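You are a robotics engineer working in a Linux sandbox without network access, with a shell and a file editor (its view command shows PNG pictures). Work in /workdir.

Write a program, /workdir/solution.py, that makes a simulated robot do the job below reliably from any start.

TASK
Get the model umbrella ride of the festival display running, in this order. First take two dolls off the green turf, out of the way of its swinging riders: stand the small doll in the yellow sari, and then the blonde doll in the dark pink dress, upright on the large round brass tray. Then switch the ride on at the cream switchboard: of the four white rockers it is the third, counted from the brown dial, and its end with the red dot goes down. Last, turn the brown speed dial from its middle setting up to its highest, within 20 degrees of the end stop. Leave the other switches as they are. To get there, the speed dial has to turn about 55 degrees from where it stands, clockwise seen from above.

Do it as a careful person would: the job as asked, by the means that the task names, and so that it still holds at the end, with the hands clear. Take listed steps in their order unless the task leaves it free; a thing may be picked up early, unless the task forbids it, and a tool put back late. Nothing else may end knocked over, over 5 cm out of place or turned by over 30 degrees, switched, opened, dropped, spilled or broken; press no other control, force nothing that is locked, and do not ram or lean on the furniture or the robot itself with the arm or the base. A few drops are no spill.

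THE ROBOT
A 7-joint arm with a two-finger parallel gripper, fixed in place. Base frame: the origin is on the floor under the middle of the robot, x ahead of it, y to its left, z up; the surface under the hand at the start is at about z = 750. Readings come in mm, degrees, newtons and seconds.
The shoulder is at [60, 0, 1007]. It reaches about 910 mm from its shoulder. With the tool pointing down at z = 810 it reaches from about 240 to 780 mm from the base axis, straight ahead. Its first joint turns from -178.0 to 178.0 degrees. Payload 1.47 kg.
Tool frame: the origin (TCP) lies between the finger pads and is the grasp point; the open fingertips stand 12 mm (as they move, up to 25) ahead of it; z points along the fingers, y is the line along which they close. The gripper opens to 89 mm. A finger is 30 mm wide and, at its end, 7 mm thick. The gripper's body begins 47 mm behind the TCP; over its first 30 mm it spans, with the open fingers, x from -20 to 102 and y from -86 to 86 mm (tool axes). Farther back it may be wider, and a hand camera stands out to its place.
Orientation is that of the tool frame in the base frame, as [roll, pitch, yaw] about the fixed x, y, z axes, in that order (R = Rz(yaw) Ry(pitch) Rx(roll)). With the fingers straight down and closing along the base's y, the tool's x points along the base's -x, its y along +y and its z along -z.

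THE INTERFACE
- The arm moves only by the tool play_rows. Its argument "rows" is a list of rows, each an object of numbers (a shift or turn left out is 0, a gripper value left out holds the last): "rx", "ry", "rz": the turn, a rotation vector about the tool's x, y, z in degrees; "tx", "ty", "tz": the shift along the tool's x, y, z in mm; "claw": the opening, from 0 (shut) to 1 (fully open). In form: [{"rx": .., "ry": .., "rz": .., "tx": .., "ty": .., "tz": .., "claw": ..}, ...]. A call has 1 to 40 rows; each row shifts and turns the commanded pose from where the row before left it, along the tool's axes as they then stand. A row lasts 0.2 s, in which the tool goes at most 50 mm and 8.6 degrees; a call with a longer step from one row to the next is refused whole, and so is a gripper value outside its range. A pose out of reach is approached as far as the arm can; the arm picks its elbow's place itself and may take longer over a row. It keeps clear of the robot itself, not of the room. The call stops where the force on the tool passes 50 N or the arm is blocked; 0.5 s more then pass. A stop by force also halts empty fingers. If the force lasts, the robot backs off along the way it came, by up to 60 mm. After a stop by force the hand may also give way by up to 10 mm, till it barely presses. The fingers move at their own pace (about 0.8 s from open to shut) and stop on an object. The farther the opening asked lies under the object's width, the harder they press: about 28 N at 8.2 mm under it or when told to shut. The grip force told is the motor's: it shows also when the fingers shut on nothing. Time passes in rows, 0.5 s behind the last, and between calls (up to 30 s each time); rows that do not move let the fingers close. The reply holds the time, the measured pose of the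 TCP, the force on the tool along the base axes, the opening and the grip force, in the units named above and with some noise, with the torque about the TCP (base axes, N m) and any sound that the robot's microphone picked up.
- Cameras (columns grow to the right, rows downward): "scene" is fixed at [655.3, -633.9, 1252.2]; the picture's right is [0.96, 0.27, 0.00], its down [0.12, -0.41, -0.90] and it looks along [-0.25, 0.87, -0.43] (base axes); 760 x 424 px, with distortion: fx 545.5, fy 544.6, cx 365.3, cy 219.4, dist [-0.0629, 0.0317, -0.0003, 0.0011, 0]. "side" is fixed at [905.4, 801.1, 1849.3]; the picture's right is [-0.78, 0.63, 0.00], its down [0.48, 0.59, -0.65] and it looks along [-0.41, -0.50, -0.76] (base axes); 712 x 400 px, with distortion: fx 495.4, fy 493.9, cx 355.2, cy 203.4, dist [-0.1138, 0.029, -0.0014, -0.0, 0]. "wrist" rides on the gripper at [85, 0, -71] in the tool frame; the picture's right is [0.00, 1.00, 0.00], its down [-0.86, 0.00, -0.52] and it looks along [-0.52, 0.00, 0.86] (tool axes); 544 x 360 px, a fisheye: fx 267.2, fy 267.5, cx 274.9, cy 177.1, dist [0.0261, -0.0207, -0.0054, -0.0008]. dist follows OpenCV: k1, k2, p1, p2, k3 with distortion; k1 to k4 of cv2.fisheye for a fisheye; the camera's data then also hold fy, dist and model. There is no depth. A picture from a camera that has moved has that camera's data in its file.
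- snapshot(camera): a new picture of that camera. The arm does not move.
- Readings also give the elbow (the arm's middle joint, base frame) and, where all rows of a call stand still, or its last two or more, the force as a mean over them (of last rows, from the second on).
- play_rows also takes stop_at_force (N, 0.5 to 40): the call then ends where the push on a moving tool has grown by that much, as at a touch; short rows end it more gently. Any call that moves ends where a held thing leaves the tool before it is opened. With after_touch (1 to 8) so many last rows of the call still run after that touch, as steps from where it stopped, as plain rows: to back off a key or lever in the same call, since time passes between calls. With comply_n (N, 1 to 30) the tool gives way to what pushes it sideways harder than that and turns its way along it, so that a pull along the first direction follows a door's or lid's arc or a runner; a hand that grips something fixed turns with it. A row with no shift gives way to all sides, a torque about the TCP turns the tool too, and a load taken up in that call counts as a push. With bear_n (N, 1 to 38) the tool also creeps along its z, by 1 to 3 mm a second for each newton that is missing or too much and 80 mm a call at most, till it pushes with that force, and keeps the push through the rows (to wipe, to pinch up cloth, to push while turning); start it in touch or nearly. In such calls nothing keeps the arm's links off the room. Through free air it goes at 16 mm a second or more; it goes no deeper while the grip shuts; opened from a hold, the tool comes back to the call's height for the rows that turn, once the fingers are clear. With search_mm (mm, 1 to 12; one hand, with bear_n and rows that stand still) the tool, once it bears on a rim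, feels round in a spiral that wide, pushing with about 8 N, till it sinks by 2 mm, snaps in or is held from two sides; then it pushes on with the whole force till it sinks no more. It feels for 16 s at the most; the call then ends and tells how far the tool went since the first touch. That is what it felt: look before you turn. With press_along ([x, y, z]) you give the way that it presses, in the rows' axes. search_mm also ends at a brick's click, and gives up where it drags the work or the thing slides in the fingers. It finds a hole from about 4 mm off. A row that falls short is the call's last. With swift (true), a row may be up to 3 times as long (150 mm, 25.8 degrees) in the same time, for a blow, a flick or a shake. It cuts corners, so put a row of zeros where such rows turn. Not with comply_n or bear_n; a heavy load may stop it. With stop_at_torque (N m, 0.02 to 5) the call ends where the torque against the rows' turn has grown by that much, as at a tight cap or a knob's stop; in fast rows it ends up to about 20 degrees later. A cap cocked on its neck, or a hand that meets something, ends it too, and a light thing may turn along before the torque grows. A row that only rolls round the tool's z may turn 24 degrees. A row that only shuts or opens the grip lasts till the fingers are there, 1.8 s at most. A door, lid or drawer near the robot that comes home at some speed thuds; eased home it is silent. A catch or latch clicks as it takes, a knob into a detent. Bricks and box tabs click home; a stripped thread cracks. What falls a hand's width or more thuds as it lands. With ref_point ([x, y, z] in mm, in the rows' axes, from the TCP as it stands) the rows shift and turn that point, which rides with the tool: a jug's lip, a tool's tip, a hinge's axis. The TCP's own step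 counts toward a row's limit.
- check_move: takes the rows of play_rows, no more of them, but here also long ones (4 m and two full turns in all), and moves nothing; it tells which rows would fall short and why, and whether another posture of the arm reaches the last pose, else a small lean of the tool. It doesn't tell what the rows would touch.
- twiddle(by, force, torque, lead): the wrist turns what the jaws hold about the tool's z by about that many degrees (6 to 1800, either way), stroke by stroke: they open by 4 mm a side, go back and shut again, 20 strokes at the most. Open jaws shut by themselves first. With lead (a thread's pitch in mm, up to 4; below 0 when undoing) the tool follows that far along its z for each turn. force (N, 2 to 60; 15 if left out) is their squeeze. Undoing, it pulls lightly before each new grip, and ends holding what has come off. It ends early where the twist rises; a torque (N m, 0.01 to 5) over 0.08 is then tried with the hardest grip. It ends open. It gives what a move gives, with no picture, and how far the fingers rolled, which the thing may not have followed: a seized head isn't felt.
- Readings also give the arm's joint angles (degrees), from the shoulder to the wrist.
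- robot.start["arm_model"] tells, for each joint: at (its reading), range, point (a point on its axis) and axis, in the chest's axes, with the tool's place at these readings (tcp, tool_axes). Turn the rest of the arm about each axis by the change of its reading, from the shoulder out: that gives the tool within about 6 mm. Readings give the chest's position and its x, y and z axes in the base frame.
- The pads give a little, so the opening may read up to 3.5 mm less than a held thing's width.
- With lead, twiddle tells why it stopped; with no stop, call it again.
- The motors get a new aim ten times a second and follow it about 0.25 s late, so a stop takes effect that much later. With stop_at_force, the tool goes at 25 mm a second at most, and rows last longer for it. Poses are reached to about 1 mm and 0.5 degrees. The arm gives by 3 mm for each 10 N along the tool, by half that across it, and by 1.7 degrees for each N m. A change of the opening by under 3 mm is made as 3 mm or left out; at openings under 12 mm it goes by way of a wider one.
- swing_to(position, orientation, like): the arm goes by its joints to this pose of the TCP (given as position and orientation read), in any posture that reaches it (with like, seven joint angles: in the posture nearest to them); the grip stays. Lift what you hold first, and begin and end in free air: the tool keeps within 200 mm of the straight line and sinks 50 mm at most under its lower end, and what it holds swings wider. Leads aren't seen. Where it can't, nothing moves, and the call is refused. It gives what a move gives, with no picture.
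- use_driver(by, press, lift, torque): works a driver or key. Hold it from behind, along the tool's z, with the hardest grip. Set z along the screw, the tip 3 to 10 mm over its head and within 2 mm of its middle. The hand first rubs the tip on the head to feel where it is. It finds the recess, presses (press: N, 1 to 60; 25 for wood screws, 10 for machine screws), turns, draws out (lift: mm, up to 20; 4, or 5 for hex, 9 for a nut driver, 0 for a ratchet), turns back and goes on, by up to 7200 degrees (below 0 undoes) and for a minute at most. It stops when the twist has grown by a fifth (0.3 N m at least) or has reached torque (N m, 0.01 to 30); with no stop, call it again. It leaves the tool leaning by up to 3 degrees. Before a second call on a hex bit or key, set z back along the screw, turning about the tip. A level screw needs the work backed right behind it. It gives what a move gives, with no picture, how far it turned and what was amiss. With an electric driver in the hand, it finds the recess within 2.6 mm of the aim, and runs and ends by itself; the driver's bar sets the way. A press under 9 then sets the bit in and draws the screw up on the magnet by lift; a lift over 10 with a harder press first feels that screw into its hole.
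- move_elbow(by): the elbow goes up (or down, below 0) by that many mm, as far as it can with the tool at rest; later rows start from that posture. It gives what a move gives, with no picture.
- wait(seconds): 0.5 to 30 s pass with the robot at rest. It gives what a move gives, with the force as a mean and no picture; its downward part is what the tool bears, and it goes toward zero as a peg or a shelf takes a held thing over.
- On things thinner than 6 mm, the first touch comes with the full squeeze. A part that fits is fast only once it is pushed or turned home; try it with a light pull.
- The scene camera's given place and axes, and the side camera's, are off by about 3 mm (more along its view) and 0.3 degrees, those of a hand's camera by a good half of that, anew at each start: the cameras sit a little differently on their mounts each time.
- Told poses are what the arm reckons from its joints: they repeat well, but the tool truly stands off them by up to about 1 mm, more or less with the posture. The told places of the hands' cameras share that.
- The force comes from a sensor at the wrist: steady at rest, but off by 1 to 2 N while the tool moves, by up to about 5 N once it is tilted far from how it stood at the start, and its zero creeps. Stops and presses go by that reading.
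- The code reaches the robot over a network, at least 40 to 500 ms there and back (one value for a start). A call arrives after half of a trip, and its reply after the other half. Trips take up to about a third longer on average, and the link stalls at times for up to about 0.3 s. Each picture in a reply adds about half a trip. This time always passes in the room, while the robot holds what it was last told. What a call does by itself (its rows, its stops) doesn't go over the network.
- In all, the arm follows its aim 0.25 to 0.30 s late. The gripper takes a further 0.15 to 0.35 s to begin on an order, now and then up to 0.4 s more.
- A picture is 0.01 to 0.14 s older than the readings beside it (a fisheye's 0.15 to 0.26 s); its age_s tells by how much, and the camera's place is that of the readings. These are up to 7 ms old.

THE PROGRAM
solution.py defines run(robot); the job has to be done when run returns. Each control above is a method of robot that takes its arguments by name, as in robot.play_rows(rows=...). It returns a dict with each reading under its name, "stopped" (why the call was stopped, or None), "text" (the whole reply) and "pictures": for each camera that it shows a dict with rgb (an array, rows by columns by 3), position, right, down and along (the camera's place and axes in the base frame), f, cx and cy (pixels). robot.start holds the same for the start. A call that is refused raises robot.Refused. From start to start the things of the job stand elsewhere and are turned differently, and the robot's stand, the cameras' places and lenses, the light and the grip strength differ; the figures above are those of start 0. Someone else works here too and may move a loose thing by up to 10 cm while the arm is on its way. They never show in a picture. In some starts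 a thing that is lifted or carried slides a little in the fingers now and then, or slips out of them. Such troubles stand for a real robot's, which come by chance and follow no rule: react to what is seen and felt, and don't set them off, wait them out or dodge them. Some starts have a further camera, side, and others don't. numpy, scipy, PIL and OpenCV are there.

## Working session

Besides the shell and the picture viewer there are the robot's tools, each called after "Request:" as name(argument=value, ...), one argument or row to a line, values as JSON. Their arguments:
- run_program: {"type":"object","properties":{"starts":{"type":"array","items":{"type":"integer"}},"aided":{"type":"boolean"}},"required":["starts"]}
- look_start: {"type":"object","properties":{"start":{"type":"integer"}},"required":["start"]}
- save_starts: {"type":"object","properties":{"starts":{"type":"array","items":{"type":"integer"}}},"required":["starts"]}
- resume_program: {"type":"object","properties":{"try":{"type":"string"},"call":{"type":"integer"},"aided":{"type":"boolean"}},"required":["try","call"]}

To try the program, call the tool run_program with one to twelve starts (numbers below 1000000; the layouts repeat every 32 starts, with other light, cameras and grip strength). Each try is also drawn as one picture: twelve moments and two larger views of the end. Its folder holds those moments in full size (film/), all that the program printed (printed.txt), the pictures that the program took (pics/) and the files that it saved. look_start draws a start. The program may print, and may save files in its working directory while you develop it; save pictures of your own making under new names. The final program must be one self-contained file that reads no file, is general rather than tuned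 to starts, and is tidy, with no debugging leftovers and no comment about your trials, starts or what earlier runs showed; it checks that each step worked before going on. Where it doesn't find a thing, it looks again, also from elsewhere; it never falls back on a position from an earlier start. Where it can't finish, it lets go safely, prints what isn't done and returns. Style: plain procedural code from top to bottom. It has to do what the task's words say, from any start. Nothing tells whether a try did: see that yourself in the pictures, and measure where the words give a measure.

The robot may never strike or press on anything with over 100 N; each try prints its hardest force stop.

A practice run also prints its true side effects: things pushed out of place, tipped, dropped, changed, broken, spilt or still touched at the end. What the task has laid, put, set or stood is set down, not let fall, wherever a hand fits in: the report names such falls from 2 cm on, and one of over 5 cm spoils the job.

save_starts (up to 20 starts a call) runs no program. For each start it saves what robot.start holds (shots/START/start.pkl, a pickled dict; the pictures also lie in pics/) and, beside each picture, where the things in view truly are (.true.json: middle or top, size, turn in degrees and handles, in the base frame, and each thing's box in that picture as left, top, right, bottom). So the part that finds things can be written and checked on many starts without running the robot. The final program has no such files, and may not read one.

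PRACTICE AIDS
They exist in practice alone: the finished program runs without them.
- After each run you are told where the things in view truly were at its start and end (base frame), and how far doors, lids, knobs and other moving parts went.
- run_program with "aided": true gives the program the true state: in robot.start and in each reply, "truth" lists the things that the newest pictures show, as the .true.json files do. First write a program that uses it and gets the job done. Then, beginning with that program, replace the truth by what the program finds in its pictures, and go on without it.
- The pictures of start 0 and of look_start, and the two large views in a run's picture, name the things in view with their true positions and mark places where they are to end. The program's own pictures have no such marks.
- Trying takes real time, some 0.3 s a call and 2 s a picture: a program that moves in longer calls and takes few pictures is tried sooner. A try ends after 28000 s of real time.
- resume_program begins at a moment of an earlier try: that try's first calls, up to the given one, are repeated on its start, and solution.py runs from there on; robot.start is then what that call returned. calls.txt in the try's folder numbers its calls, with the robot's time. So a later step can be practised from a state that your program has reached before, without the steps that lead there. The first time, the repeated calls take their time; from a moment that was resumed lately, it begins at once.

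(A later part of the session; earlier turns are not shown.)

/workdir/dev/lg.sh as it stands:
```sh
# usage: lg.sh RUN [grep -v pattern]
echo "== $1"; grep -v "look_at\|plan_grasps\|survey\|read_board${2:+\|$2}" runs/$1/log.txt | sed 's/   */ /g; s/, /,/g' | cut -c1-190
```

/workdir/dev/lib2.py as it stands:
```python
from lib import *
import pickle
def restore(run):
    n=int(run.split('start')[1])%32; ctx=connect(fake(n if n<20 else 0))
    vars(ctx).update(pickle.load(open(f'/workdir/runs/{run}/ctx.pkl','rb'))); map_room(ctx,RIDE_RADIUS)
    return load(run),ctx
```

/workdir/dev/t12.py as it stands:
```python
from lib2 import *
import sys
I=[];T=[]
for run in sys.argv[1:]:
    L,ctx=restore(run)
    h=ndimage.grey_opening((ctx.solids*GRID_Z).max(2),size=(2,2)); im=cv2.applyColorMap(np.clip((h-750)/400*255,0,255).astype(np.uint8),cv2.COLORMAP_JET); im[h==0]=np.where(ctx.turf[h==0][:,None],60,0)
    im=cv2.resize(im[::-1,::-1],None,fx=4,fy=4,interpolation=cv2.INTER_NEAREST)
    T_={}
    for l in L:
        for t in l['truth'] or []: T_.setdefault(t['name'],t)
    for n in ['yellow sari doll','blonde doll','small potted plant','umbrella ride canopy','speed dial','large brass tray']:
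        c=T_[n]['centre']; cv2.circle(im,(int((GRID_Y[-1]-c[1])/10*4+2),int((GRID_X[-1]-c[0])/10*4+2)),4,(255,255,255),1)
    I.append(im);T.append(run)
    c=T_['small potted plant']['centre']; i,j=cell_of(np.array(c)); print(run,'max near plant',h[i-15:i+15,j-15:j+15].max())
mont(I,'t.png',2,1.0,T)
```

Request:
run_program(
  starts=[2,3,5,8],
  aided=true,
)

```text
start 2: the program ran to its end; ended at 285 s after 178 calls; force stops 0; side effects: none; picture: runs/018_start2/film.png
truly, at the start (base frame, mm): yellow sari doll middle [622.0, 311.0, 841.0], turned -40.0 degrees; large brass tray middle [302.0, -194.0, 760.0], turned -93.0 degrees; blonde doll middle [883.0, -120.0, 842.0], turned -26.0 degrees; umbrella switch middle [574.0, -332.0, 802.0], turned to -0.0 degrees (shut 0.0, open 24.0); speed dial middle [575.0, -493.0, 813.0], turned to 60.0 degrees (shut 0.0, open 120.0); swing switch middle [574.0, -285.0, 802.0], turned to -0.0 degrees (shut 0.0, open 24.0); carousel switch middle [574.0, -379.0, 802.0], turned to -0.0 degrees (shut 0.0, open 24.0); lights switch middle [576.0, -426.0, 802.0], turned to 24.0 degrees (shut 0.0, open 24.0); small potted plant middle [573.0, -51.0, 825.0], turned -90.0 degrees
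truly, at the end (base frame, mm): yellow sari doll middle [300.0, -243.0, 839.0], turned 129.0 degrees; large brass tray middle [302.0, -194.0, 760.0], turned -93.0 degrees; blonde doll middle [325.0, -147.0, 840.0], turned -177.0 degrees; umbrella switch middle [576.0, -332.0, 802.0], turned to 24.0 degrees (shut 0.0, open 24.0); speed dial middle [575.0, -493.0, 813.0], turned to 114.9 degrees (shut 0.0, open 120.0); blonde doll's right arm middle [357.0, -128.0, 849.0], turned to 61.9 degrees (shut 0.0, open 130.0); blonde doll's left arm middle [303.0, -145.0, 839.0], turned to 6.0 degrees (shut 0.0, open 130.0); swing switch middle [574.0, -285.0, 802.0], turned to -0.0 degrees (shut 0.0, open 24.0); carousel switch middle [574.0, -379.0, 802.0], turned to -0.0 degrees (shut 0.0, open 24.0); lights switch middle [576.0, -426.0, 802.0], turned to 24.0 degrees (shut 0.0, open 24.0)
truly, parts that move: umbrella switch turns from 0 (shut) to 24 (open) degrees: -0 at the start, -0 to 24 on the way, 24 at the end; speed dial turns from 0 (shut) to 120 (open) degrees: 60 at the start, 60 to 114.9 on the way, 114.9 at the end; swing switch turns from 0 (shut) to 24 (open) degrees: -0 at the start, -0 to -0 on the way, -0 at the end; carousel switch turns from 0 (shut) to 24 (open) degrees: -0 at the start, -0 to -0 on the way, -0 at the end; lights switch turns from 0 (shut) to 24 (open) degrees: 24 at the start, 24 to 24 on the way, 24 at the end; canopy tassel turns from -60 (shut) to 60 (open) degrees: 0 at the start, 0 to 0 on the way, 0 at the end; umbrella ride canopy turns from 0 (shut) to 360 (open) degrees: -0 at the start, -0 to 3932.2 on the way, 3932.2 at the end; rose-frocked doll rider turns from -70 (shut) to 70 (open) degrees: -0 at the start, -0 to 3.2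 on the way, 3.2 at the end
The job is done.

start 3: the program ran to its end; ended at 279 s after 182 calls; force stops 0; side effects: none; picture: runs/018_start3/film.png
truly, at the start (base frame, mm): yellow sari doll middle [544.0, 532.0, 841.0], turned -77.0 degrees; large brass tray middle [371.0, 136.0, 760.0], turned 11.0 degrees; blonde doll middle [876.0, 310.0, 842.0], turned 134.0 degrees; umbrella switch middle [574.0, 18.0, 802.0], turned to -0.0 degrees (shut 0.0, open 24.0); speed dial middle [575.0, -143.0, 813.0], turned to 60.0 degrees (shut 0.0, open 120.0)
truly, at the end (base frame, mm): yellow sari doll middle [375.0, 190.0, 839.0], turned -178.0 degrees; large brass tray middle [371.0, 136.0, 760.0], turned 11.0 degrees; blonde doll middle [388.0, 93.0, 840.0], turned -148.0 degrees; umbrella switch middle [576.0, 18.0, 802.0], turned to 24.0 degrees (shut 0.0, open 24.0); speed dial middle [575.0, -143.0, 813.0], turned to 114.0 degrees (shut 0.0, open 120.0); lights switch middle [576.0, -76.0, 802.0], turned to 24.0 degrees (shut 0.0, open 24.0); carousel switch middle [574.0, -29.0, 802.0], turned to -0.0 degrees (shut 0.0, open 24.0); blonde doll's left arm middle [368.0, 84.0, 839.0], turned to 6.0 degrees (shut 0.0, open 130.0); blonde doll's right arm middle [406.0, 125.0, 849.0], turned to 61.9 degrees (shut 0.0, open 130.0); swing switch middle [574.0, 65.0, 802.0], turned to -0.0 degrees (shut 0.0, open 24.0)
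truly, parts that move: umbrella switch turns from 0 (shut) to 24 (open) degrees: -0 at the start, -0 to 24 on the way, 24 at the end; speed dial turns from 0 (shut) to 120 (open) degrees: 60 at the start, 60 to 114 on the way, 114 at the end; spray bottle trigger turns from 0 (shut) to 20 (open) degrees: -0 at the start, -0 to -0 on the way, -0 at the end; lights switch turns from 0 (shut) to 24 (open) degrees: 24 at the start, 24 to 24 on the way, 24 at the end; carousel switch turns from 0 (shut) to 24 (open) degrees: -0 at the start, -0 to -0 on the way, -0 at the end; swing switch turns from 0 (shut) to 24 (open) degrees: -0 at the start, -0 to -0 on the way, -0 at the end; umbrella ride canopy turns from 0 (shut) to 360 (open) degrees: -0 at the start, -0 to 2255.4 on the way, 2255.4 at the end; blue-frocked doll rider turns from -70 (shut) to 70 (open) degrees: -0 at the start, -0 to 9.4 on the way, 3.2 at the end
The job is done.

start 5: the program ran to its end; ended at 345 s after 189 calls; force stops 0; side effects: none; picture: runs/018_start5/film.png
truly, at the start (base frame, mm): yellow sari doll middle [559.0, 419.0, 841.0], turned 75.0 degrees; large brass tray middle [312.0, 386.0, 760.0], turned 154.0 degrees; blonde doll middle [864.0, 61.0, 842.0], turned 170.0 degrees; umbrella switch middle [574.0, 18.0, 802.0], turned to -0.0 degrees (shut 0.0, open 24.0); speed dial middle [575.0, -143.0, 813.0], turned to 60.0 degrees (shut 0.0, open 120.0); sponge middle [300.0, -190.0, 766.0]; lights switch middle [576.0, -76.0, 802.0], turned to 24.0 degrees (shut 0.0, open 24.0); carousel switch middle [574.0, -29.0, 802.0], turned to -0.0 degrees (shut 0.0, open 24.0)
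truly, at the end (base frame, mm): yellow sari doll middle [286.0, 421.0, 839.0], turned 71.0 degrees; large brass tray middle [312.0, 386.0, 760.0], turned 154.0 degrees; blonde doll middle [343.0, 355.0, 840.0], turned -42.0 degrees; umbrella switch middle [576.0, 18.0, 802.0], turned to 24.0 degrees (shut 0.0, open 24.0); speed dial middle [575.0, -143.0, 813.0], turned to 113.6 degrees (shut 0.0, open 120.0); lights switch middle [576.0, -76.0, 802.0], turned to 24.0 degrees (shut 0.0, open 24.0); carousel switch middle [574.0, -29.0, 802.0], turned to -0.0 degrees (shut 0.0, open 24.0); swing switch middle [574.0, 65.0, 802.0], turned to -0.0 degrees (shut 0.0, open 24.0)
truly, parts that move: umbrella switch turns from 0 (shut) to 24 (open) degrees: -0 at the start, -0 to 24 on the way, 24 at the end; speed dial turns from 0 (shut) to 120 (open) degrees: 60 at the start, 59.9 to 113.6 on the way, 113.6 at the end; lights switch turns from 0 (shut) to 24 (open) degrees: 24 at the start, 24 to 24 on the way, 24 at the end; carousel switch turns from 0 (shut) to 24 (open) degrees: -0 at the start, -0 to -0 on the way, -0 at the end; swing switch turns from 0 (shut) to 24 (open) degrees: -0 at the start, -0 to -0 on the way, -0 at the end; umbrella ride canopy turns from 0 (shut) to 360 (open) degrees: -0 at the start, -0 to 2865.5 on the way, 2865.5 at the end; blue-frocked doll rider turns from -70 (shut) to 70 (open) degrees: -0 at the start, -0 to 9.1 on the way, 3.2 at the end; rose-frocked doll rider turns from -70 (shut) to 70 (open) degrees: -0 at the start, -0 to 8.9 on the way, 3.2 at the end
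The job is done.

start 8: the program ran to its end; ended at 269 s after 179 calls; force stops 0; side effects: none; picture: runs/018_start8/film.png
truly, at the start (base frame, mm): yellow sari doll middle [731.0, 301.0, 841.0], turned 54.0 degrees; large brass tray middle [315.0, -129.0, 760.0], turned -144.0 degrees; blonde doll middle [786.0, -168.0, 842.0], turned -31.0 degrees; umbrella switch middle [574.0, -332.0, 802.0], turned to -0.0 degrees (shut 0.0, open 24.0); speed dial middle [575.0, -493.0, 813.0], turned to 60.0 degrees (shut 0.0, open 120.0); sponge middle [300.0, -540.0, 766.0]
truly, at the end (base frame, mm): yellow sari doll middle [307.0, -173.0, 839.0], turned -109.0 degrees; large brass tray middle [315.0, -129.0, 760.0], turned -144.0 degrees; blonde doll middle [344.0, -62.0, 840.0], turned 177.0 degrees; umbrella switch middle [575.0, -332.0, 802.0], turned to 24.0 degrees (shut 0.0, open 24.0); speed dial middle [575.0, -493.0, 813.0], turned to 114.9 degrees (shut 0.0, open 120.0); blonde doll's right arm middle [377.0, -46.0, 849.0], turned to 61.9 degrees (shut 0.0, open 130.0); blonde doll's left arm middle [322.0, -57.0, 839.0], turned to 6.0 degrees (shut 0.0, open 130.0); swing switch middle [574.0, -285.0, 802.0], turned to -0.0 degrees (shut 0.0, open 24.0); carousel switch middle [574.0, -379.0, 802.0], turned to -0.0 degrees (shut 0.0, open 24.0); lights switch middle [575.0, -426.0, 802.0], turned to 24.0 degrees (shut 0.0, open 24.0)
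truly, parts that move: umbrella switch turns from 0 (shut) to 24 (open) degrees: -0 at the start, -0 to 24 on the way, 24 at the end; speed dial turns from 0 (shut) to 120 (open) degrees: 60 at the start, 60 to 114.9 on the way, 114.9 at the end; swing switch turns from 0 (shut) to 24 (open) degrees: -0 at the start, -0 to -0 on the way, -0 at the end; carousel switch turns from 0 (shut) to 24 (open) degrees: -0 at the start, -0 to -0 on the way, -0 at the end; lights switch turns from 0 (shut) to 24 (open) degrees: 24 at the start, 24 to 24 on the way, 24 at the end; canopy tassel turns from -60 (shut) to 60 (open) degrees: 0 at the start, 0 to 0 on the way, 0 at the end; umbrella ride canopy turns from 0 (shut) to 360 (open) degrees: -0 at the start, -0 to 2544.6 on the way, 2544.6 at the end; blonde doll's right arm turns from 0 (shut) to 130 (open) degrees: 62 at the start, 61.9 to 62 on the way, 61.9 at the end
The job is done.
```

```bash
cd /workdir; for s in 2 3 5 8; do sh dev/lg.sh 018_start$s 'sighting\|close_on\|approach\|read_dial\|twist\|press_r\|ride_t' | cut -c1-170; done; cd dev; python t12.py 018_start2 018_start3 018_start5 018_start8
```

```text
== 018_start2
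 87.5 take -> True tcp[624,313,926] w34.7 g14.2 J[34,19,-5,111,19,21,-26] [ye 621,313,791 y-37 t1]
 99.0 carry -> True tcp[288,-237,926] w34.3 g13.7 J[27,-13,-57,131,-28,83,154] [ye 291,-239,791 y113 t2]
 112.3 set_down -> None tcp[327,-229,958] w88.7 g0.1 J[28,-6,-55,122,-22,87,151] [ye 300,-243,754 y129 t0]
 166.9 sight_head -> head c[-0.4,-2.3,0.3] lean[0.0,-1.2] sight[-0.813,-0.024,0.582] view19 [bl 885,-118,755 y-26 t2]
 170.1 take -> True tcp[877,-113,938] w58.5 g27.3 J[-1,53,-11,61,15,28,-8] [bl 885,-118,793 y-26 t2]
 183.2 carry -> True tcp[333,-150,939] w58.5 g27.3 J[73,53,-100,127,16,88,111] [bl 325,-150,793 y-176 t2]
 184.3 sight_head -> head c[-1.2,-3.4,-0.8] lean[-0.3,1.1] sight[-0.817,-0.03,0.576] view20 [bl 325,-150,793 y-176 t2]
 190.6 ! call120 row 22: the force on the tool changed by as much as heard=None z=898.8 F=[0.1,0.5,0.5] w=58.5 [ye 300,-243,754 y129 t0][bl 326,-150,753 y-176 t2]
 198.2 set_down -> None tcp[382,-132,960] w88.4 g0.2 J[67,52,-95,115,16,95,114] [bl 325,-147,754 y-177 t0]
 227.3 ! call142 row 10: the force on the tool changed by as much as heard=None z=838.8 F=[-0.1,0.1,0.7] w=0.0 [ye 300,-243,754 y129 t0][bl 325,-147,754 y-177 t0]
 230.2 ! call145 heard=click z=831.8 F=[-0.5,1.0,6.2] w=0.0 [ye 300,-243,754 y129 t0][bl 325,-147,754 y-177 t0]
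== 018_start3
 72.1 ! call48 row 2: the held thing left the tool; the commanded heard=None z=887.8 F=[0.0,-0.2,0.8] w=55.0 [ye 544,531,756 y-77 t0][bl 876,310,756 y134 t0]
 84.3 take -> True tcp[546,528,925] w35.1 g14.2 J[29,36,26,87,-43,37,49] [ye 544,531,792 y-79 t1]
 92.1 carry -> True tcp[365,183,926] w34.3 g13.0 J[33,-7,13,132,-24,73,134] [ye 368,185,790 y179 t2]
 106.0 set_down -> None tcp[356,224,957] w88.9 g0.1 J[35,-4,16,124,-22,80,136] [ye 375,190,754 y-178 t0]
 161.9 ! call104 row 2: the held thing left the tool; the commanded heard=None z=901.0 F=[0.1,0.6,-0.3] w=68.2 [ye 375,190,754 y-178 t0][bl 877,305,756 y140 t0]
 167.8 sight_head -> head c[-2.6,0.8,7.0] lean[-1.1,0.8] sight[-0.7,0.006,0.714] view19 [bl 877,309,755 y155 t1]
 171.2 take -> True tcp[881,303,939] w58.5 g26.5 J[23,66,-10,44,69,25,-69] [bl 877,309,793 y155 t1]
 185.4 carry -> True tcp[392,89,940] w58.5 g26.8 J[-13,-3,-5,138,50,86,-141] [bl 387,86,786 y-145 t6]
 186.5 sight_head -> head c[-10.8,0.8,3.2] lean[-1.2,-2.4] sight[-0.774,0.006,0.633] view20 [bl 387,86,786 y-145 t6]
 186.5 follow_slide -> True [bl 387,86,786 y-145 t6]
 188.6 carry -> True tcp[390,93,948] w58.5 g26.8 J[-12,-6,-4,139,50,85,-139] [bl 386,88,796 y-145 t4]
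 189.6 sight_head -> head c[-10.0,0.8,3.2] lean[-1.6,-1.0] sight[-0.774,0.007,0.633] view21 [bl 386,88,796 y-145 t4]
 196.4 ! call124 row 23: the force on the tool changed by as much as heard=None z=904.4 F=[0.5,0.5,-0.6] w=58.5 [ye 375,190,754 y-178 t0][bl 387,87,752 y-145 t4]
 203.9 set_down -> None tcp[402,25,946] w88.5 g0.0 J[-17,1,-9,131,44,91,-143] [bl 388,93,754 y-148 t0]
 227.6 ! call146 row 10: the force on the tool changed by as much as heard=None z=837.3 F=[0.0,-0.3,0.4] w=0.0 [ye 375,190,754 y-178 t0][bl 388,93,754 y-148 t0]
 230.6 ! call149 heard=click z=832.7 F=[-1.7,-0.3,9.1] w=0.0 [ye 375,190,754 y-178 t0][bl 388,93,754 y-148 t0]
== 018_start5
 103.4 take -> True tcp[559,421,925] w36.0 g11.7 J[31,22,12,106,-33,28,47] [ye 558,421,793 y74 t1]
 110.4 carry -> True tcp[284,429,924] w36.0 g11.5 J[46,-5,22,137,-40,34,79] [ye 283,429,793 y75 t1]
 126.7 set_down -> None tcp[246,415,956] w88.8 g0.1 J[49,-14,24,140,-31,38,75] [ye 286,421,754 y71 t0]
 194.5 sight_head -> head c[-2.4,3.0,2.1] lean[1.9,2.1] sight[-0.797,0.017,0.604] view19 [bl 864,60,756 y170 t1]
 199.0 take -> True tcp[872,59,938] w58.4 g20.4 J[24,56,-37,62,59,37,-41] [bl 864,60,793 y170 t1]
 215.9 carry -> True tcp[339,357,938] w58.4 g19.2 J[46,17,-11,104,33,89,-139] [bl 345,352,793 y-40 t1]
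 217.3 sight_head -> head c[-2.0,1.9,1.3] lean[-4.1,2.9] sight[-0.789,0.031,0.613] view20 [bl 345,352,793 y-40 t1]
 217.3 follow_slide -> True [bl 345,352,793 y-40 t1]
 222.6 carry -> True tcp[337,355,940] w58.4 g19.5 J[44,22,-7,96,28,97,-150] [bl 342,354,792 y-25 t4]
 224.0 sight_head -> head c[-2.0,1.5,1.3] lean[-0.6,-2.9] sight[-0.798,0.022,0.602] view21 [bl 342,354,792 y-25 t4]
 224.0 follow_slide -> True [bl 342,354,792 y-25 t4]
 229.1 carry -> True tcp[338,356,940] w58.4 g19.9 J[43,16,-8,106,33,88,-140] [bl 344,352,794 y-40 t2]
 230.5 sight_head -> head c[-2.4,1.9,0.9] lean[-2.5,-1.9] sight[-0.798,0.022,0.603] view22 [bl 344,353,794 y-40 t2]
 238.2 ! call128 row 23: the force on the tool changed by as much as heard=None z=899.7 F=[0.0,1.6,-3.2] w=58.4 [ye 286,421,754 y71 t0][bl 344,352,753 y-40 t2]
 247.6 set_down -> None tcp[388,339,960] w86.8 g0.0 J[40,21,-11,95,32,95,-142] [bl 343,355,754 y-42 t0]
 284.7 ! call153 row 10: the force on the tool changed by as much as heard=None z=838.2 F=[-0.3,-0.6,1.5] w=0.0 [ye 286,421,754 y71 t0][bl 343,355,754 y-42 t0]
 288.7 ! call156 heard=click z=832.7 F=[-2.1,-1.1,9.0] w=0.0 [ye 286,421,754 y71 t0][bl 343,355,754 y-42 t0]
== 018_start8
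 84.2 take -> True tcp[733,305,926] w38.1 g10.5 J[19,35,8,89,-46,24,57] [ye 731,303,794 y55 t4]
 98.5 carry -> True tcp[308,-182,926] w38.1 g10.3 J[8,-4,-26,130,-24,87,152] [ye 310,-180,794 y-110 t4]
 112.8 set_down -> None tcp[355,-165,950] w88.5 g0.1 J[10,2,-24,120,-20,92,151] [ye 307,-172,754 y-109 t0]
 161.2 sight_head -> head c[-0.6,-1.2,0.3] lean[6.6,-2.4] sight[-0.818,-0.006,0.575] view19 [bl 787,-166,756 y-31 t2]
 164.5 take -> True tcp[782,-161,938] w57.9 g26.7 J[-44,45,44,81,-45,39,25] [bl 787,-165,793 y-31 t2]
 174.3 carry -> True tcp[343,-87,938] w57.9 g26.0 J[-40,-15,34,135,-11,81,143] [bl 335,-88,793 y-166 t2]
 175.4 sight_head -> head c[-0.2,-0.5,1.8] lean[-3.5,3.5] sight[-0.831,0.017,0.556] view20 [bl 335,-88,793 y-166 t2]
 175.4 follow_slide -> True [bl 335,-88,793 y-166 t2]
 177.8 carry -> True tcp[342,-86,940] w57.9 g26.8 J[-39,-17,30,136,-5,79,136] [bl 338,-80,790 y-166 t9]
 178.9 sight_head -> head c[0.1,-0.9,1.5] lean[-7.3,-3.3] sight[-0.83,0.014,0.558] view21 [bl 338,-80,790 y-166 t9]
 185.2 ! call121 row 22: the force on the tool changed by as much as heard=None z=900.5 F=[0.1,0.0,0.2] w=57.9 [ye 307,-172,754 y-109 t0][bl 337,-80,751 y-166 t8]
 191.8 set_down -> None tcp[372,-73,973] w88.8 g0.1 J[-38,-13,31,127,-6,85,139] [bl 344,-62,754 y177 t0]
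 219.2 ! call143 row 11: the force on the tool changed by as much as heard=None z=838.5 F=[-0.1,0.9,0.9] w=0.0 [ye 307,-173,754 y-109 t0][bl 344,-62,754 y177 t0]
 222.2 ! call146 heard=click z=832.4 F=[-0.6,2.4,7.4] w=0.0 [ye 307,-173,754 y-109 t0][bl 344,-62,754 y177 t0]
018_start2 max near plant 900.0
018_start3 max near plant 890.0
018_start5 max near plant 930.0
018_start8 max near plant 940.0
```

Request:
run_program(
  starts=[0,9,10,11,12,13],
  aided=true,
)

```text
start 0: the program ran to its end; ended at 286 s after 177 calls; force stops 0; side effects: none; picture: runs/019_start0/film.png
truly, at the start (base frame, mm): yellow sari doll middle [690.0, 356.0, 841.0], turned -89.0 degrees; large brass tray middle [329.0, 372.0, 760.0], turned -178.0 degrees; blonde doll middle [664.0, 60.0, 842.0], turned 87.0 degrees; umbrella switch middle [574.0, 18.0, 802.0], turned to -0.0 degrees (shut 0.0, open 24.0); speed dial middle [575.0, -143.0, 813.0], turned to 60.0 degrees (shut 0.0, open 120.0); small potted plant middle [541.0, 236.0, 825.0], turned -90.0 degrees; swing switch middle [574.0, 65.0, 802.0], turned to -0.0 degrees (shut 0.0, open 24.0); carousel switch middle [574.0, -29.0, 802.0], turned to -0.0 degrees (shut 0.0, open 24.0); lights switch middle [576.0, -76.0, 802.0], turned to 24.0 degrees (shut 0.0, open 24.0); blonde doll's left arm middle [668.0, 82.0, 841.0], turned to 6.0 degrees (shut 0.0, open 130.0); blonde doll's right arm middle [680.0, 26.0, 851.0], turned to 62.0 degrees (shut 0.0, open 130.0); sponge middle [300.0, -190.0, 766.0]
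truly, at the end (base frame, mm): yellow sari doll middle [306.0, 414.0, 839.0], turned -20.0 degrees; large brass tray middle [329.0, 372.0, 760.0], turned -178.0 degrees; blonde doll middle [356.0, 333.0, 840.0], turned 162.0 degrees; umbrella switch middle [576.0, 18.0, 802.0], turned to 24.0 degrees (shut 0.0, open 24.0); speed dial middle [575.0, -143.0, 813.0], turned to 113.5 degrees (shut 0.0, open 120.0); lights switch middle [576.0, -76.0, 802.0], turned to 24.0 degrees (shut 0.0, open 24.0); carousel switch middle [574.0, -29.0, 802.0], turned to -0.0 degrees (shut 0.0, open 24.0); swing switch middle [574.0, 65.0, 802.0], turned to -0.0 degrees (shut 0.0, open 24.0)
truly, parts that move: umbrella switch turns from 0 (shut) to 24 (open) degrees: -0 at the start, -0 to 24 on the way, 24 at the end; speed dial turns from 0 (shut) to 120 (open) degrees: 60 at the start, 59.5 to 113.5 on the way, 113.5 at the end; swing switch turns from 0 (shut) to 24 (open) degrees: -0 at the start, -0 to -0 on the way, -0 at the end; carousel switch turns from 0 (shut) to 24 (open) degrees: -0 at the start, -0 to -0 on the way, -0 at the end; lights switch turns from 0 (shut) to 24 (open) degrees: 24 at the start, 24 to 24 on the way, 24 at the end; blonde doll's left arm turns from 0 (shut) to 130 (open) degrees: 6 at the start, 6 to 6 on the way, 6 at the end; blonde doll's right arm turns from 0 (shut) to 130 (open) degrees: 62 at the start, 61.9 to 62 on the way, 61.9 at the end; spray bottle trigger turns from 0 (shut) to 20 (open) degrees: -0 at the start, -0 to -0 on the way, -0 at the end
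The job is done.

start 9: the program ran to its end; ended at 347 s after 208 calls; force stops 0; side effects: none; picture: runs/019_start9/film.png
truly, at the start (base frame, mm): yellow sari doll middle [781.0, 266.0, 841.0], turned 158.0 degrees; large brass tray middle [330.0, -168.0, 760.0], turned 87.0 degrees; blonde doll middle [801.0, -354.0, 842.0], turned -169.0 degrees; umbrella switch middle [574.0, -332.0, 802.0], turned to -0.0 degrees (shut 0.0, open 24.0); speed dial middle [575.0, -493.0, 813.0], turned to 60.0 degrees (shut 0.0, open 120.0)
truly, at the end (base frame, mm): yellow sari doll middle [322.0, -217.0, 839.0], turned 71.0 degrees; large brass tray middle [330.0, -168.0, 760.0], turned 87.0 degrees; blonde doll middle [363.0, -129.0, 840.0], turned 70.0 degrees; umbrella switch middle [575.0, -332.0, 802.0], turned to 24.0 degrees (shut 0.0, open 24.0); speed dial middle [575.0, -493.0, 813.0], turned to 114.5 degrees (shut 0.0, open 120.0); blonde doll's right arm middle [369.0, -166.0, 849.0], turned to 61.9 degrees (shut 0.0, open 130.0); blonde doll's left arm middle [373.0, -109.0, 839.0], turned to 6.0 degrees (shut 0.0, open 130.0); swing switch middle [574.0, -285.0, 802.0], turned to -0.0 degrees (shut 0.0, open 24.0); carousel switch middle [574.0, -379.0, 802.0], turned to -0.0 degrees (shut 0.0, open 24.0); lights switch middle [575.0, -426.0, 802.0], turned to 24.0 degrees (shut 0.0, open 24.0); small potted plant middle [573.0, -84.0, 825.0], turned -90.0 degrees
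truly, parts that move: umbrella switch turns from 0 (shut) to 24 (open) degrees: -0 at the start, -0 to 24 on the way, 24 at the end; speed dial turns from 0 (shut) to 120 (open) degrees: 60 at the start, 60 to 114.5 on the way, 114.5 at the end; swing switch turns from 0 (shut) to 24 (open) degrees: -0 at the start, -0 to -0 on the way, -0 at the end; carousel switch turns from 0 (shut) to 24 (open) degrees: -0 at the start, -0 to -0 on the way, -0 at the end; lights switch turns from 0 (shut) to 24 (open) degrees: 24 at the start, 24 to 24 on the way, 24 at the end; canopy tassel turns from -60 (shut) to 60 (open) degrees: 0 at the start, 0 to 0 on the way, 0 at the end; umbrella ride canopy turns from 0 (shut) to 360 (open) degrees: -0 at the start, -0 to 2841.1 on the way, 2841.1 at the end; rose-frocked doll rider turns from -70 (shut) to 70 (open) degrees: -0 at the start, -0 to 5.7 on the way, 3.2 at the end
The job is done.

start 10: the program ran to its end; ended at 272 s after 184 calls; force stops 0; side effects: none; picture: runs/019_start10/film.png
truly, at the start (base frame, mm): yellow sari doll middle [583.0, 613.0, 841.0], turned -82.0 degrees; large brass tray middle [314.0, 450.0, 760.0], turned 158.0 degrees; blonde doll middle [707.0, 209.0, 842.0], turned 147.0 degrees; umbrella switch middle [574.0, 68.0, 802.0], turned to -0.0 degrees (shut 0.0, open 24.0); speed dial middle [575.0, -93.0, 813.0], turned to 60.0 degrees (shut 0.0, open 120.0); carousel switch middle [574.0, 21.0, 802.0], turned to -0.0 degrees (shut 0.0, open 24.0); lights switch middle [576.0, -26.0, 802.0], turned to 24.0 degrees (shut 0.0, open 24.0); swing switch middle [575.0, 115.0, 802.0], turned to -0.0 degrees (shut 0.0, open 24.0); sponge middle [300.0, -140.0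, 766.0]; blonde doll's left arm middle [690.0, 224.0, 841.0], turned to 6.0 degrees (shut 0.0, open 130.0); blonde doll's right arm middle [744.0, 207.0, 851.0], turned to 62.0 degrees (shut 0.0, open 130.0)
truly, at the end (base frame, mm): yellow sari doll middle [286.0, 487.0, 839.0], turned -112.0 degrees; large brass tray middle [314.0, 450.0, 760.0], turned 158.0 degrees; blonde doll middle [348.0, 404.0, 840.0], turned 74.0 degrees; umbrella switch middle [576.0, 68.0, 802.0], turned to 24.0 degrees (shut 0.0, open 24.0); speed dial middle [575.0, -93.0, 813.0], turned to 113.8 degrees (shut 0.0, open 120.0); lights switch middle [576.0, -26.0, 802.0], turned to 24.0 degrees (shut 0.0, open 24.0); carousel switch middle [574.0, 21.0, 802.0], turned to -0.0 degrees (shut 0.0, open 24.0); swing switch middle [575.0, 115.0, 802.0], turned to -0.0 degrees (shut 0.0, open 24.0)
truly, parts that move: umbrella switch turns from 0 (shut) to 24 (open) degrees: -0 at the start, -0 to 24 on the way, 24 at the end; speed dial turns from 0 (shut) to 120 (open) degrees: 60 at the start, 60 to 113.8 on the way, 113.8 at the end; carousel switch turns from 0 (shut) to 24 (open) degrees: -0 at the start, -0 to -0 on the way, -0 at the end; lights switch turns from 0 (shut) to 24 (open) degrees: 24 at the start, 24 to 24 on the way, 24 at the end; swing switch turns from 0 (shut) to 24 (open) degrees: -0 at the start, -0 to -0 on the way, -0 at the end; blonde doll's left arm turns from 0 (shut) to 130 (open) degrees: 6 at the start, 6 to 6 on the way, 6 at the end; blonde doll's right arm turns from 0 (shut) to 130 (open) degrees: 62 at the start, 61.9 to 62 on the way, 61.9 at the end; spray bottle trigger turns from 0 (shut) to 20 (open) degrees: -0 at the start, -0 to -0 on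 the way, -0 at the end
The job is done.

start 11: the program ran to its end; ended at 398 s after 214 calls; force stops 0; side effects: none; picture: runs/019_start11/film.png
truly, at the start (base frame, mm): yellow sari doll middle [683.0, 171.0, 841.0], turned 97.0 degrees; large brass tray middle [337.0, 98.0, 760.0], turned -122.0 degrees; blonde doll middle [893.0, -22.0, 842.0], turned 71.0 degrees; umbrella switch middle [574.0, -332.0, 802.0], turned to -0.0 degrees (shut 0.0, open 24.0); speed dial middle [575.0, -493.0, 813.0], turned to 60.0 degrees (shut 0.0, open 120.0); small potted plant middle [573.0, 52.0, 825.0], turned -90.0 degrees; umbrella ride canopy middle [812.0, 119.0, 1041.0], turned to -0.0 degrees (shut 0.0, open 360.0); rose-frocked doll rider middle [756.0, 78.0, 868.0], turned to -0.0 degrees (shut -70.0, open 70.0); blue-frocked doll rider middle [756.0, 159.0, 868.0], turned to -0.0 degrees (shut -70.0, open 70.0); canopy tassel middle [851.0, 176.0, 1008.0], turned to -0.0 degrees (shut -60.0, open 60.0); canopy tassel middle [876.0, 144.0, 1008.0], turned to 0.0 degrees (shut -60.0, open 60.0)
truly, at the end (base frame, mm): yellow sari doll middle [336.0, 149.0, 839.0], turned -173.0 degrees; large brass tray middle [337.0, 98.0, 760.0], turned -122.0 degrees; blonde doll middle [332.0, 51.0, 840.0], turned 147.0 degrees; umbrella switch middle [575.0, -332.0, 802.0], turned to 24.0 degrees (shut 0.0, open 24.0); speed dial middle [575.0, -493.0, 813.0], turned to 114.0 degrees (shut 0.0, open 120.0); swing switch middle [574.0, -285.0, 802.0], turned to -0.0 degrees (shut 0.0, open 24.0); carousel switch middle [574.0, -379.0, 802.0], turned to -0.0 degrees (shut 0.0, open 24.0); lights switch middle [575.0, -426.0, 802.0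], turned to 24.0 degrees (shut 0.0, open 24.0)
truly, parts that move: umbrella switch turns from 0 (shut) to 24 (open) degrees: -0 at the start, -0 to 24 on the way, 24 at the end; speed dial turns from 0 (shut) to 120 (open) degrees: 60 at the start, 60 to 114.1 on the way, 114 at the end; umbrella ride canopy turns from 0 (shut) to 360 (open) degrees: -0 at the start, -0 to 3390.6 on the way, 3390.6 at the end; rose-frocked doll rider turns from -70 (shut) to 70 (open) degrees: -0 at the start, -0 to 3.2 on the way, 3.2 at the end; blue-frocked doll rider turns from -70 (shut) to 70 (open) degrees: -0 at the start, -0 to 4.6 on the way, 3.2 at the end; canopy tassel turns from -60 (shut) to 60 (open) degrees: -0 at the start, -0 to -0 on the way, -0 at the end; canopy tassel turns from -60 (shut) to 60 (open) degrees: 0 at the start, 0 to 0 on the way, 0 at the end; swing switch turns from 0 (shut) to 24 (open) degrees: -0 at the start, -0 to -0 on the way, -0 at the end
The job is done.

start 12: the program ran to its end; ended at 293 s after 188 calls; force stops 1, the hardest at 50 N; side effects: none; picture: runs/019_start12/film.png
truly, at the start (base frame, mm): yellow sari doll middle [653.0, 468.0, 841.0], turned -121.0 degrees; large brass tray middle [300.0, 200.0, 760.0], turned 102.0 degrees; blonde doll middle [917.0, -96.0, 842.0], turned -158.0 degrees; umbrella switch middle [574.0, -132.0, 802.0], turned to -0.0 degrees (shut 0.0, open 24.0); speed dial middle [575.0, -293.0, 813.0], turned to 60.0 degrees (shut 0.0, open 120.0); swing switch middle [574.0, -85.0, 802.0], turned to -0.0 degrees (shut 0.0, open 24.0); small potted plant middle [540.0, 86.0, 825.0], turned -90.0 degrees; carousel switch middle [574.0, -179.0, 802.0], turned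 to -0.0 degrees (shut 0.0, open 24.0); lights switch middle [575.0, -226.0, 802.0], turned to 24.0 degrees (shut 0.0, open 24.0)
truly, at the end (base frame, mm): yellow sari doll middle [292.0, 256.0, 839.0], turned 132.0 degrees; large brass tray middle [300.0, 200.0, 760.0], turned 102.0 degrees; blonde doll middle [323.0, 166.0, 840.0], turned -40.0 degrees; umbrella switch middle [575.0, -132.0, 802.0], turned to 24.0 degrees (shut 0.0, open 24.0); speed dial middle [575.0, -293.0, 813.0], turned to 114.1 degrees (shut 0.0, open 120.0); carousel switch middle [574.0, -179.0, 802.0], turned to -0.0 degrees (shut 0.0, open 24.0); lights switch middle [575.0, -226.0, 802.0], turned to 24.0 degrees (shut 0.0, open 24.0); swing switch middle [574.0, -85.0, 802.0], turned to -0.0 degrees (shut 0.0, open 24.0)
truly, parts that move: umbrella switch turns from 0 (shut) to 24 (open) degrees: -0 at the start, -0 to 24 on the way, 24 at the end; speed dial turns from 0 (shut) to 120 (open) degrees: 60 at the start, 60 to 114.1 on the way, 114.1 at the end; swing switch turns from 0 (shut) to 24 (open) degrees: -0 at the start, -0 to -0 on the way, -0 at the end; carousel switch turns from 0 (shut) to 24 (open) degrees: -0 at the start, -0 to -0 on the way, -0 at the end; lights switch turns from 0 (shut) to 24 (open) degrees: 24 at the start, 24 to 24 on the way, 24 at the end; canopy tassel turns from -60 (shut) to 60 (open) degrees: 0 at the start, 0 to 0 on the way, 0 at the end; umbrella ride canopy turns from 0 (shut) to 360 (open) degrees: -0 at the start, -0 to 2639.1 on the way, 2639.1 at the end; rose-frocked doll rider turns from -70 (shut) to 70 (open) degrees: -0 at the start, -0 to 8.3 on the way, 3.2 at the end
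The job is done.

start 13: the program ran to its end; ended at 903 s after 490 calls; force stops 0; side effects: none; picture: runs/019_start13/film.png
truly, at the start (base frame, mm): yellow sari doll middle [534.0, 527.0, 841.0], turned 179.0 degrees; large brass tray middle [368.0, 57.0, 760.0], turned -6.0 degrees; blonde doll middle [898.0, -74.0, 842.0], turned -110.0 degrees; umbrella switch middle [574.0, -132.0, 802.0], turned to -0.0 degrees (shut 0.0, open 24.0); speed dial middle [575.0, -293.0, 813.0], turned to 60.0 degrees (shut 0.0, open 120.0); sponge middle [300.0, -340.0, 766.0]; carousel switch middle [574.0, -179.0, 802.0], turned to -0.0 degrees (shut 0.0, open 24.0); lights switch middle [576.0, -226.0, 802.0], turned to 24.0 degrees (shut 0.0, open 24.0)
truly, at the end (base frame, mm): yellow sari doll middle [394.0, 63.0, 839.0], turned 124.0 degrees; large brass tray middle [377.0, 45.0, 760.0], turned 6.0 degrees; blonde doll middle [332.0, 16.0, 840.0], turned 61.0 degrees; umbrella switch middle [576.0, -132.0, 802.0], turned to 24.0 degrees (shut 0.0, open 24.0); speed dial middle [575.0, -293.0, 813.0], turned to 114.0 degrees (shut 0.0, open 120.0); blonde doll's right arm middle [332.0, -21.0, 849.0], turned to 61.9 degrees (shut 0.0, open 130.0); carousel switch middle [574.0, -179.0, 802.0], turned to -0.0 degrees (shut 0.0, open 24.0); lights switch middle [576.0, -226.0, 802.0], turned to 24.0 degrees (shut 0.0, open 24.0); swing switch middle [574.0, -85.0, 802.0], turned to -0.0 degrees (shut 0.0, open 24.0); blonde doll's left arm middle [346.0, 33.0, 839.0], turned to 6.0 degrees (shut 0.0, open 130.0)
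truly, parts that move: umbrella switch turns from 0 (shut) to 24 (open) degrees: -0 at the start, -0 to 24 on the way, 24 at the end; speed dial turns from 0 (shut) to 120 (open) degrees: 60 at the start, 60 to 114 on the way, 114 at the end; carousel switch turns from 0 (shut) to 24 (open) degrees: -0 at the start, -0 to -0 on the way, -0 at the end; lights switch turns from 0 (shut) to 24 (open) degrees: 24 at the start, 24 to 24 on the way, 24 at the end; spray bottle trigger turns from 0 (shut) to 20 (open) degrees: -0 at the start, -0 to -0 on the way, -0 at the end; swing switch turns from 0 (shut) to 24 (open) degrees: -0 at the start, -0 to -0 on the way, -0 at the end; canopy tassel turns from -60 (shut) to 60 (open) degrees: 0 at the start, 0 to 0 on the way, 0 at the end; umbrella ride canopy turns from 0 (shut) to 360 (open) degrees: -0 at the start, -0 to 3274 on the way, 3274 at the end
While standing the doll in the yellow sari on the tray: the doll in the yellow sari would not stand on the tray.
The job is done.
```

```bash
cd /workdir; for s in 0 9 10 11 12; do sh dev/lg.sh 019_start$s 'sighting\|close_on\|approach\|read_dial\|twist\|press_r\|ride_t\|w=0.0\|set_down' | sed 's/ J\[[^]]*\]//; s/the force on the tool changed by as much as/touch/' | cut -c1-150; done
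```

```text
== 019_start0
 91.3 take -> True tcp[691,356,926] w32.3 g12.8 [ye 691,358,792 y-86 t2]
 99.3 carry -> True tcp[305,414,926] w32.3 g12.0 [ye 304,414,792 y-12 t2]
 163.3 sight_head -> head c[-2.3,-1.6,2.6] lean[3.7,3.0] sight[-0.828,-0.003,0.561] view19 [bl 661,60,755 y87 t2]
 167.0 take -> True tcp[659,53,939] w58.4 g27.5 [bl 661,60,793 y87 t2]
 179.4 carry -> True tcp[361,326,938] w58.4 g27.2 [bl 355,330,792 y162 t2]
 180.6 sight_head -> head c[-2.7,-1.2,2.2] lean[-1.2,5.6] sight[-0.829,0.008,0.558] view20 [bl 355,330,792 y162 t2]
 187.1 ! call113 row 22: touch heard=None z=899.8 F=[0.3,-0.1,1.1] w=58.4 [ye 306,414,754 y-20 t0][bl 354,330,753 y162 t2]
== 019_start9
 86.7 ! call53 row 1: the held thing left the tool; the commanded heard=None z=891.8 F=[-0.5,0.3,-0.3] w=48.8 [ye 780,263,756 y159 t1][bl 801,-354,756
 87.8 take -> False tcp[779,265,892] w50.0 g0.8 [ye 780,263,756 y159 t1]
 123.0 ! call78 row 2: the held thing left the tool; the commanded heard=None z=889.2 F=[-1.0,0.1,-0.2] w=50.4 [ye 779,262,756 y159 t1][bl 801,-354,75
 126.0 ! call80 row 2: the held thing left the tool; the commanded heard=None z=889.3 F=[-0.9,0.1,-0.4] w=43.2 [ye 780,262,756 y158 t1][bl 801,-354,75
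 135.7 take -> True tcp[780,263,927] w32.8 g16.9 [ye 779,260,794 y160 t2]
 150.9 carry -> True tcp[322,-213,926] w32.8 g16.4 [ye 318,-212,793 y70 t2]
 226.1 sight_head -> head c[-0.7,0.8,0.9] lean[1.2,1.4] sight[-0.805,-0.006,0.593] view23 [bl 801,-354,755 y-170 t3]
 229.8 take -> True tcp[809,-355,938] w58.9 g26.1 [bl 801,-352,789 y-170 t5]
 241.6 carry -> True tcp[351,-132,937] w58.9 g25.7 [bl 357,-125,790 y70 t4]
 242.7 sight_head -> head c[-0.7,-0.3,0.1] lean[-1.5,-1.4] sight[-0.808,0.004,0.589] view24 [bl 357,-125,790 y70 t4]
 249.4 ! call147 row 22: touch heard=None z=899.2 F=[-0.8,-0.1,1.0] w=58.9 [ye 322,-217,754 y71 t0][bl 357,-126,753 y70 t4]
== 019_start10
 86.9 take -> True tcp[586,609,926] w33.7 g13.8 [ye 585,613,792 y-82 t2]
 93.8 carry -> True tcp[285,483,926] w33.7 g13.2 [ye 286,487,791 y-112 t2]
 174.1 sight_head -> head c[-2.7,2.9,2.8] lean[0.9,-0.6] sight[-0.835,0.032,0.549] view19 [bl 706,207,756 y147 t1]
 177.3 take -> True tcp[713,202,939] w58.5 g19.7 [bl 706,207,793 y147 t1]
 186.5 carry -> True tcp[342,403,937] w58.5 g20.1 [bl 346,412,791 y72 t2]
 187.6 sight_head -> head c[-1.5,1.4,2.0] lean[-0.6,-4.5] sight[-0.828,0.028,0.559] view20 [bl 346,412,791 y72 t2]
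 187.6 follow_slide -> True [bl 346,412,791 y72 t2]
 189.5 carry -> True tcp[344,404,941] w58.5 g19.8 [bl 347,409,794 y72 t3]
 190.6 sight_head -> head c[-1.4,1.7,2.3] lean[-0.2,-0.8] sight[-0.827,0.026,0.562] view21 [bl 347,409,793 y72 t3]
 197.1 ! call130 row 24: touch heard=None z=900.1 F=[1.2,0.0,0.0] w=58.5 [ye 286,487,754 y-112 t0][bl 347,408,753 y72 t3]
== 019_start11
 98.9 ! call54 row 2: the held thing left the tool; the commanded heard=None z=897.8 F=[0.3,0.3,-0.2] w=45.6 [ye 684,172,755 y96 t1][bl 893,-22,756 y7
 100.3 take -> True tcp[681,174,898] w44.4 g2.0 [ye 684,172,755 y96 t1]
 105.4 carry -> False tcp[522,276,929] w44.0 g1.3 [ye 524,272,785 y70 t3]
 146.3 ! call81 row 2: the held thing left the tool; the commanded heard=None z=887.5 F=[0.1,0.4,0.2] w=54.4 [ye 529,269,756 y75 t0][bl 893,-22,756 y7
 148.9 ! call82 row 2: the held thing left the tool; the commanded heard=None z=887.6 F=[0.4,0.6,0.5] w=44.4 [ye 527,270,755 y75 t2][bl 893,-22,756 y7
 160.7 take -> True tcp[529,271,926] w33.2 g15.7 [ye 526,269,793 y76 t4]
 172.0 carry -> True tcp[332,144,926] w33.2 g15.5 [ye 334,142,794 y-179 t4]
 263.7 sight_head -> head c[-3.5,-1.0,4.2] lean[1.6,-0.7] sight[-0.72,-0.004,0.694] view23 [bl 892,-21,756 y71 t1]
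 268.1 take -> True tcp[888,-32,939] w59.6 g27.4 [bl 893,-21,793 y71 t1]
 283.2 carry -> True tcp[340,42,939] w59.2 g26.9 [bl 331,49,794 y147 t1]
 284.6 sight_head -> head c[14.5,5.7,-11.9] lean[-10.5,-6.1] sight[-0.716,-0.007,0.698] view24 [bl 331,49,794 y147 t1]
 292.2 ! call153 row 23: touch heard=None z=898.6 F=[0.1,-0.3,-0.8] w=59.2 [ye 336,149,754 y-173 t0][bl 331,50,754 y147 t1]
== 019_start12
 82.0 ! call52 row 2: the held thing left the tool; the commanded heard=None z=886.9 F=[0.4,-0.8,-1.4] w=58.0 [ye 651,468,756 y-123 t0][bl 917,-96,756
 92.6 take -> True tcp[651,465,925] w34.0 g14.7 [ye 653,465,794 y-124 t2]
 102.0 carry -> True tcp[280,249,926] w32.9 g10.4 [ye 282,249,791 y132 t7]
 175.0 sight_head -> head c[-2.2,0.4,2.1] lean[-1.0,2.3] sight[-0.727,-0.012,0.687] view19 [bl 917,-96,756 y-158 t1]
 178.4 take -> True tcp[925,-93,939] w58.9 g27.3 [bl 917,-96,794 y-158 t1]
 194.7 carry -> True tcp[298,161,938] w58.4 g25.5 [bl 303,155,788 y-40 t4]
 195.8 sight_head -> head c[-4.8,0.0,1.8] lean[1.9,0.1] sight[-0.753,0.015,0.658] view20 [bl 304,154,788 y-40 t4]
 195.8 follow_slide -> True [bl 304,154,788 y-40 t4]
 197.9 carry -> True tcp[313,166,943] w58.4 g25.3 [bl 322,162,794 y-40 t2]
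 199.0 sight_head -> head c[-4.8,0.4,1.4] lean[-2.0,-3.0] sight[-0.754,0.015,0.657] view21 [bl 322,162,794 y-40 t2]
 205.6 ! call127 row 23: touch heard=None z=902.0 F=[-0.6,-0.4,0.0] w=58.4 [ye 292,256,754 y132 t0][bl 323,162,753 y-40 t2]
```

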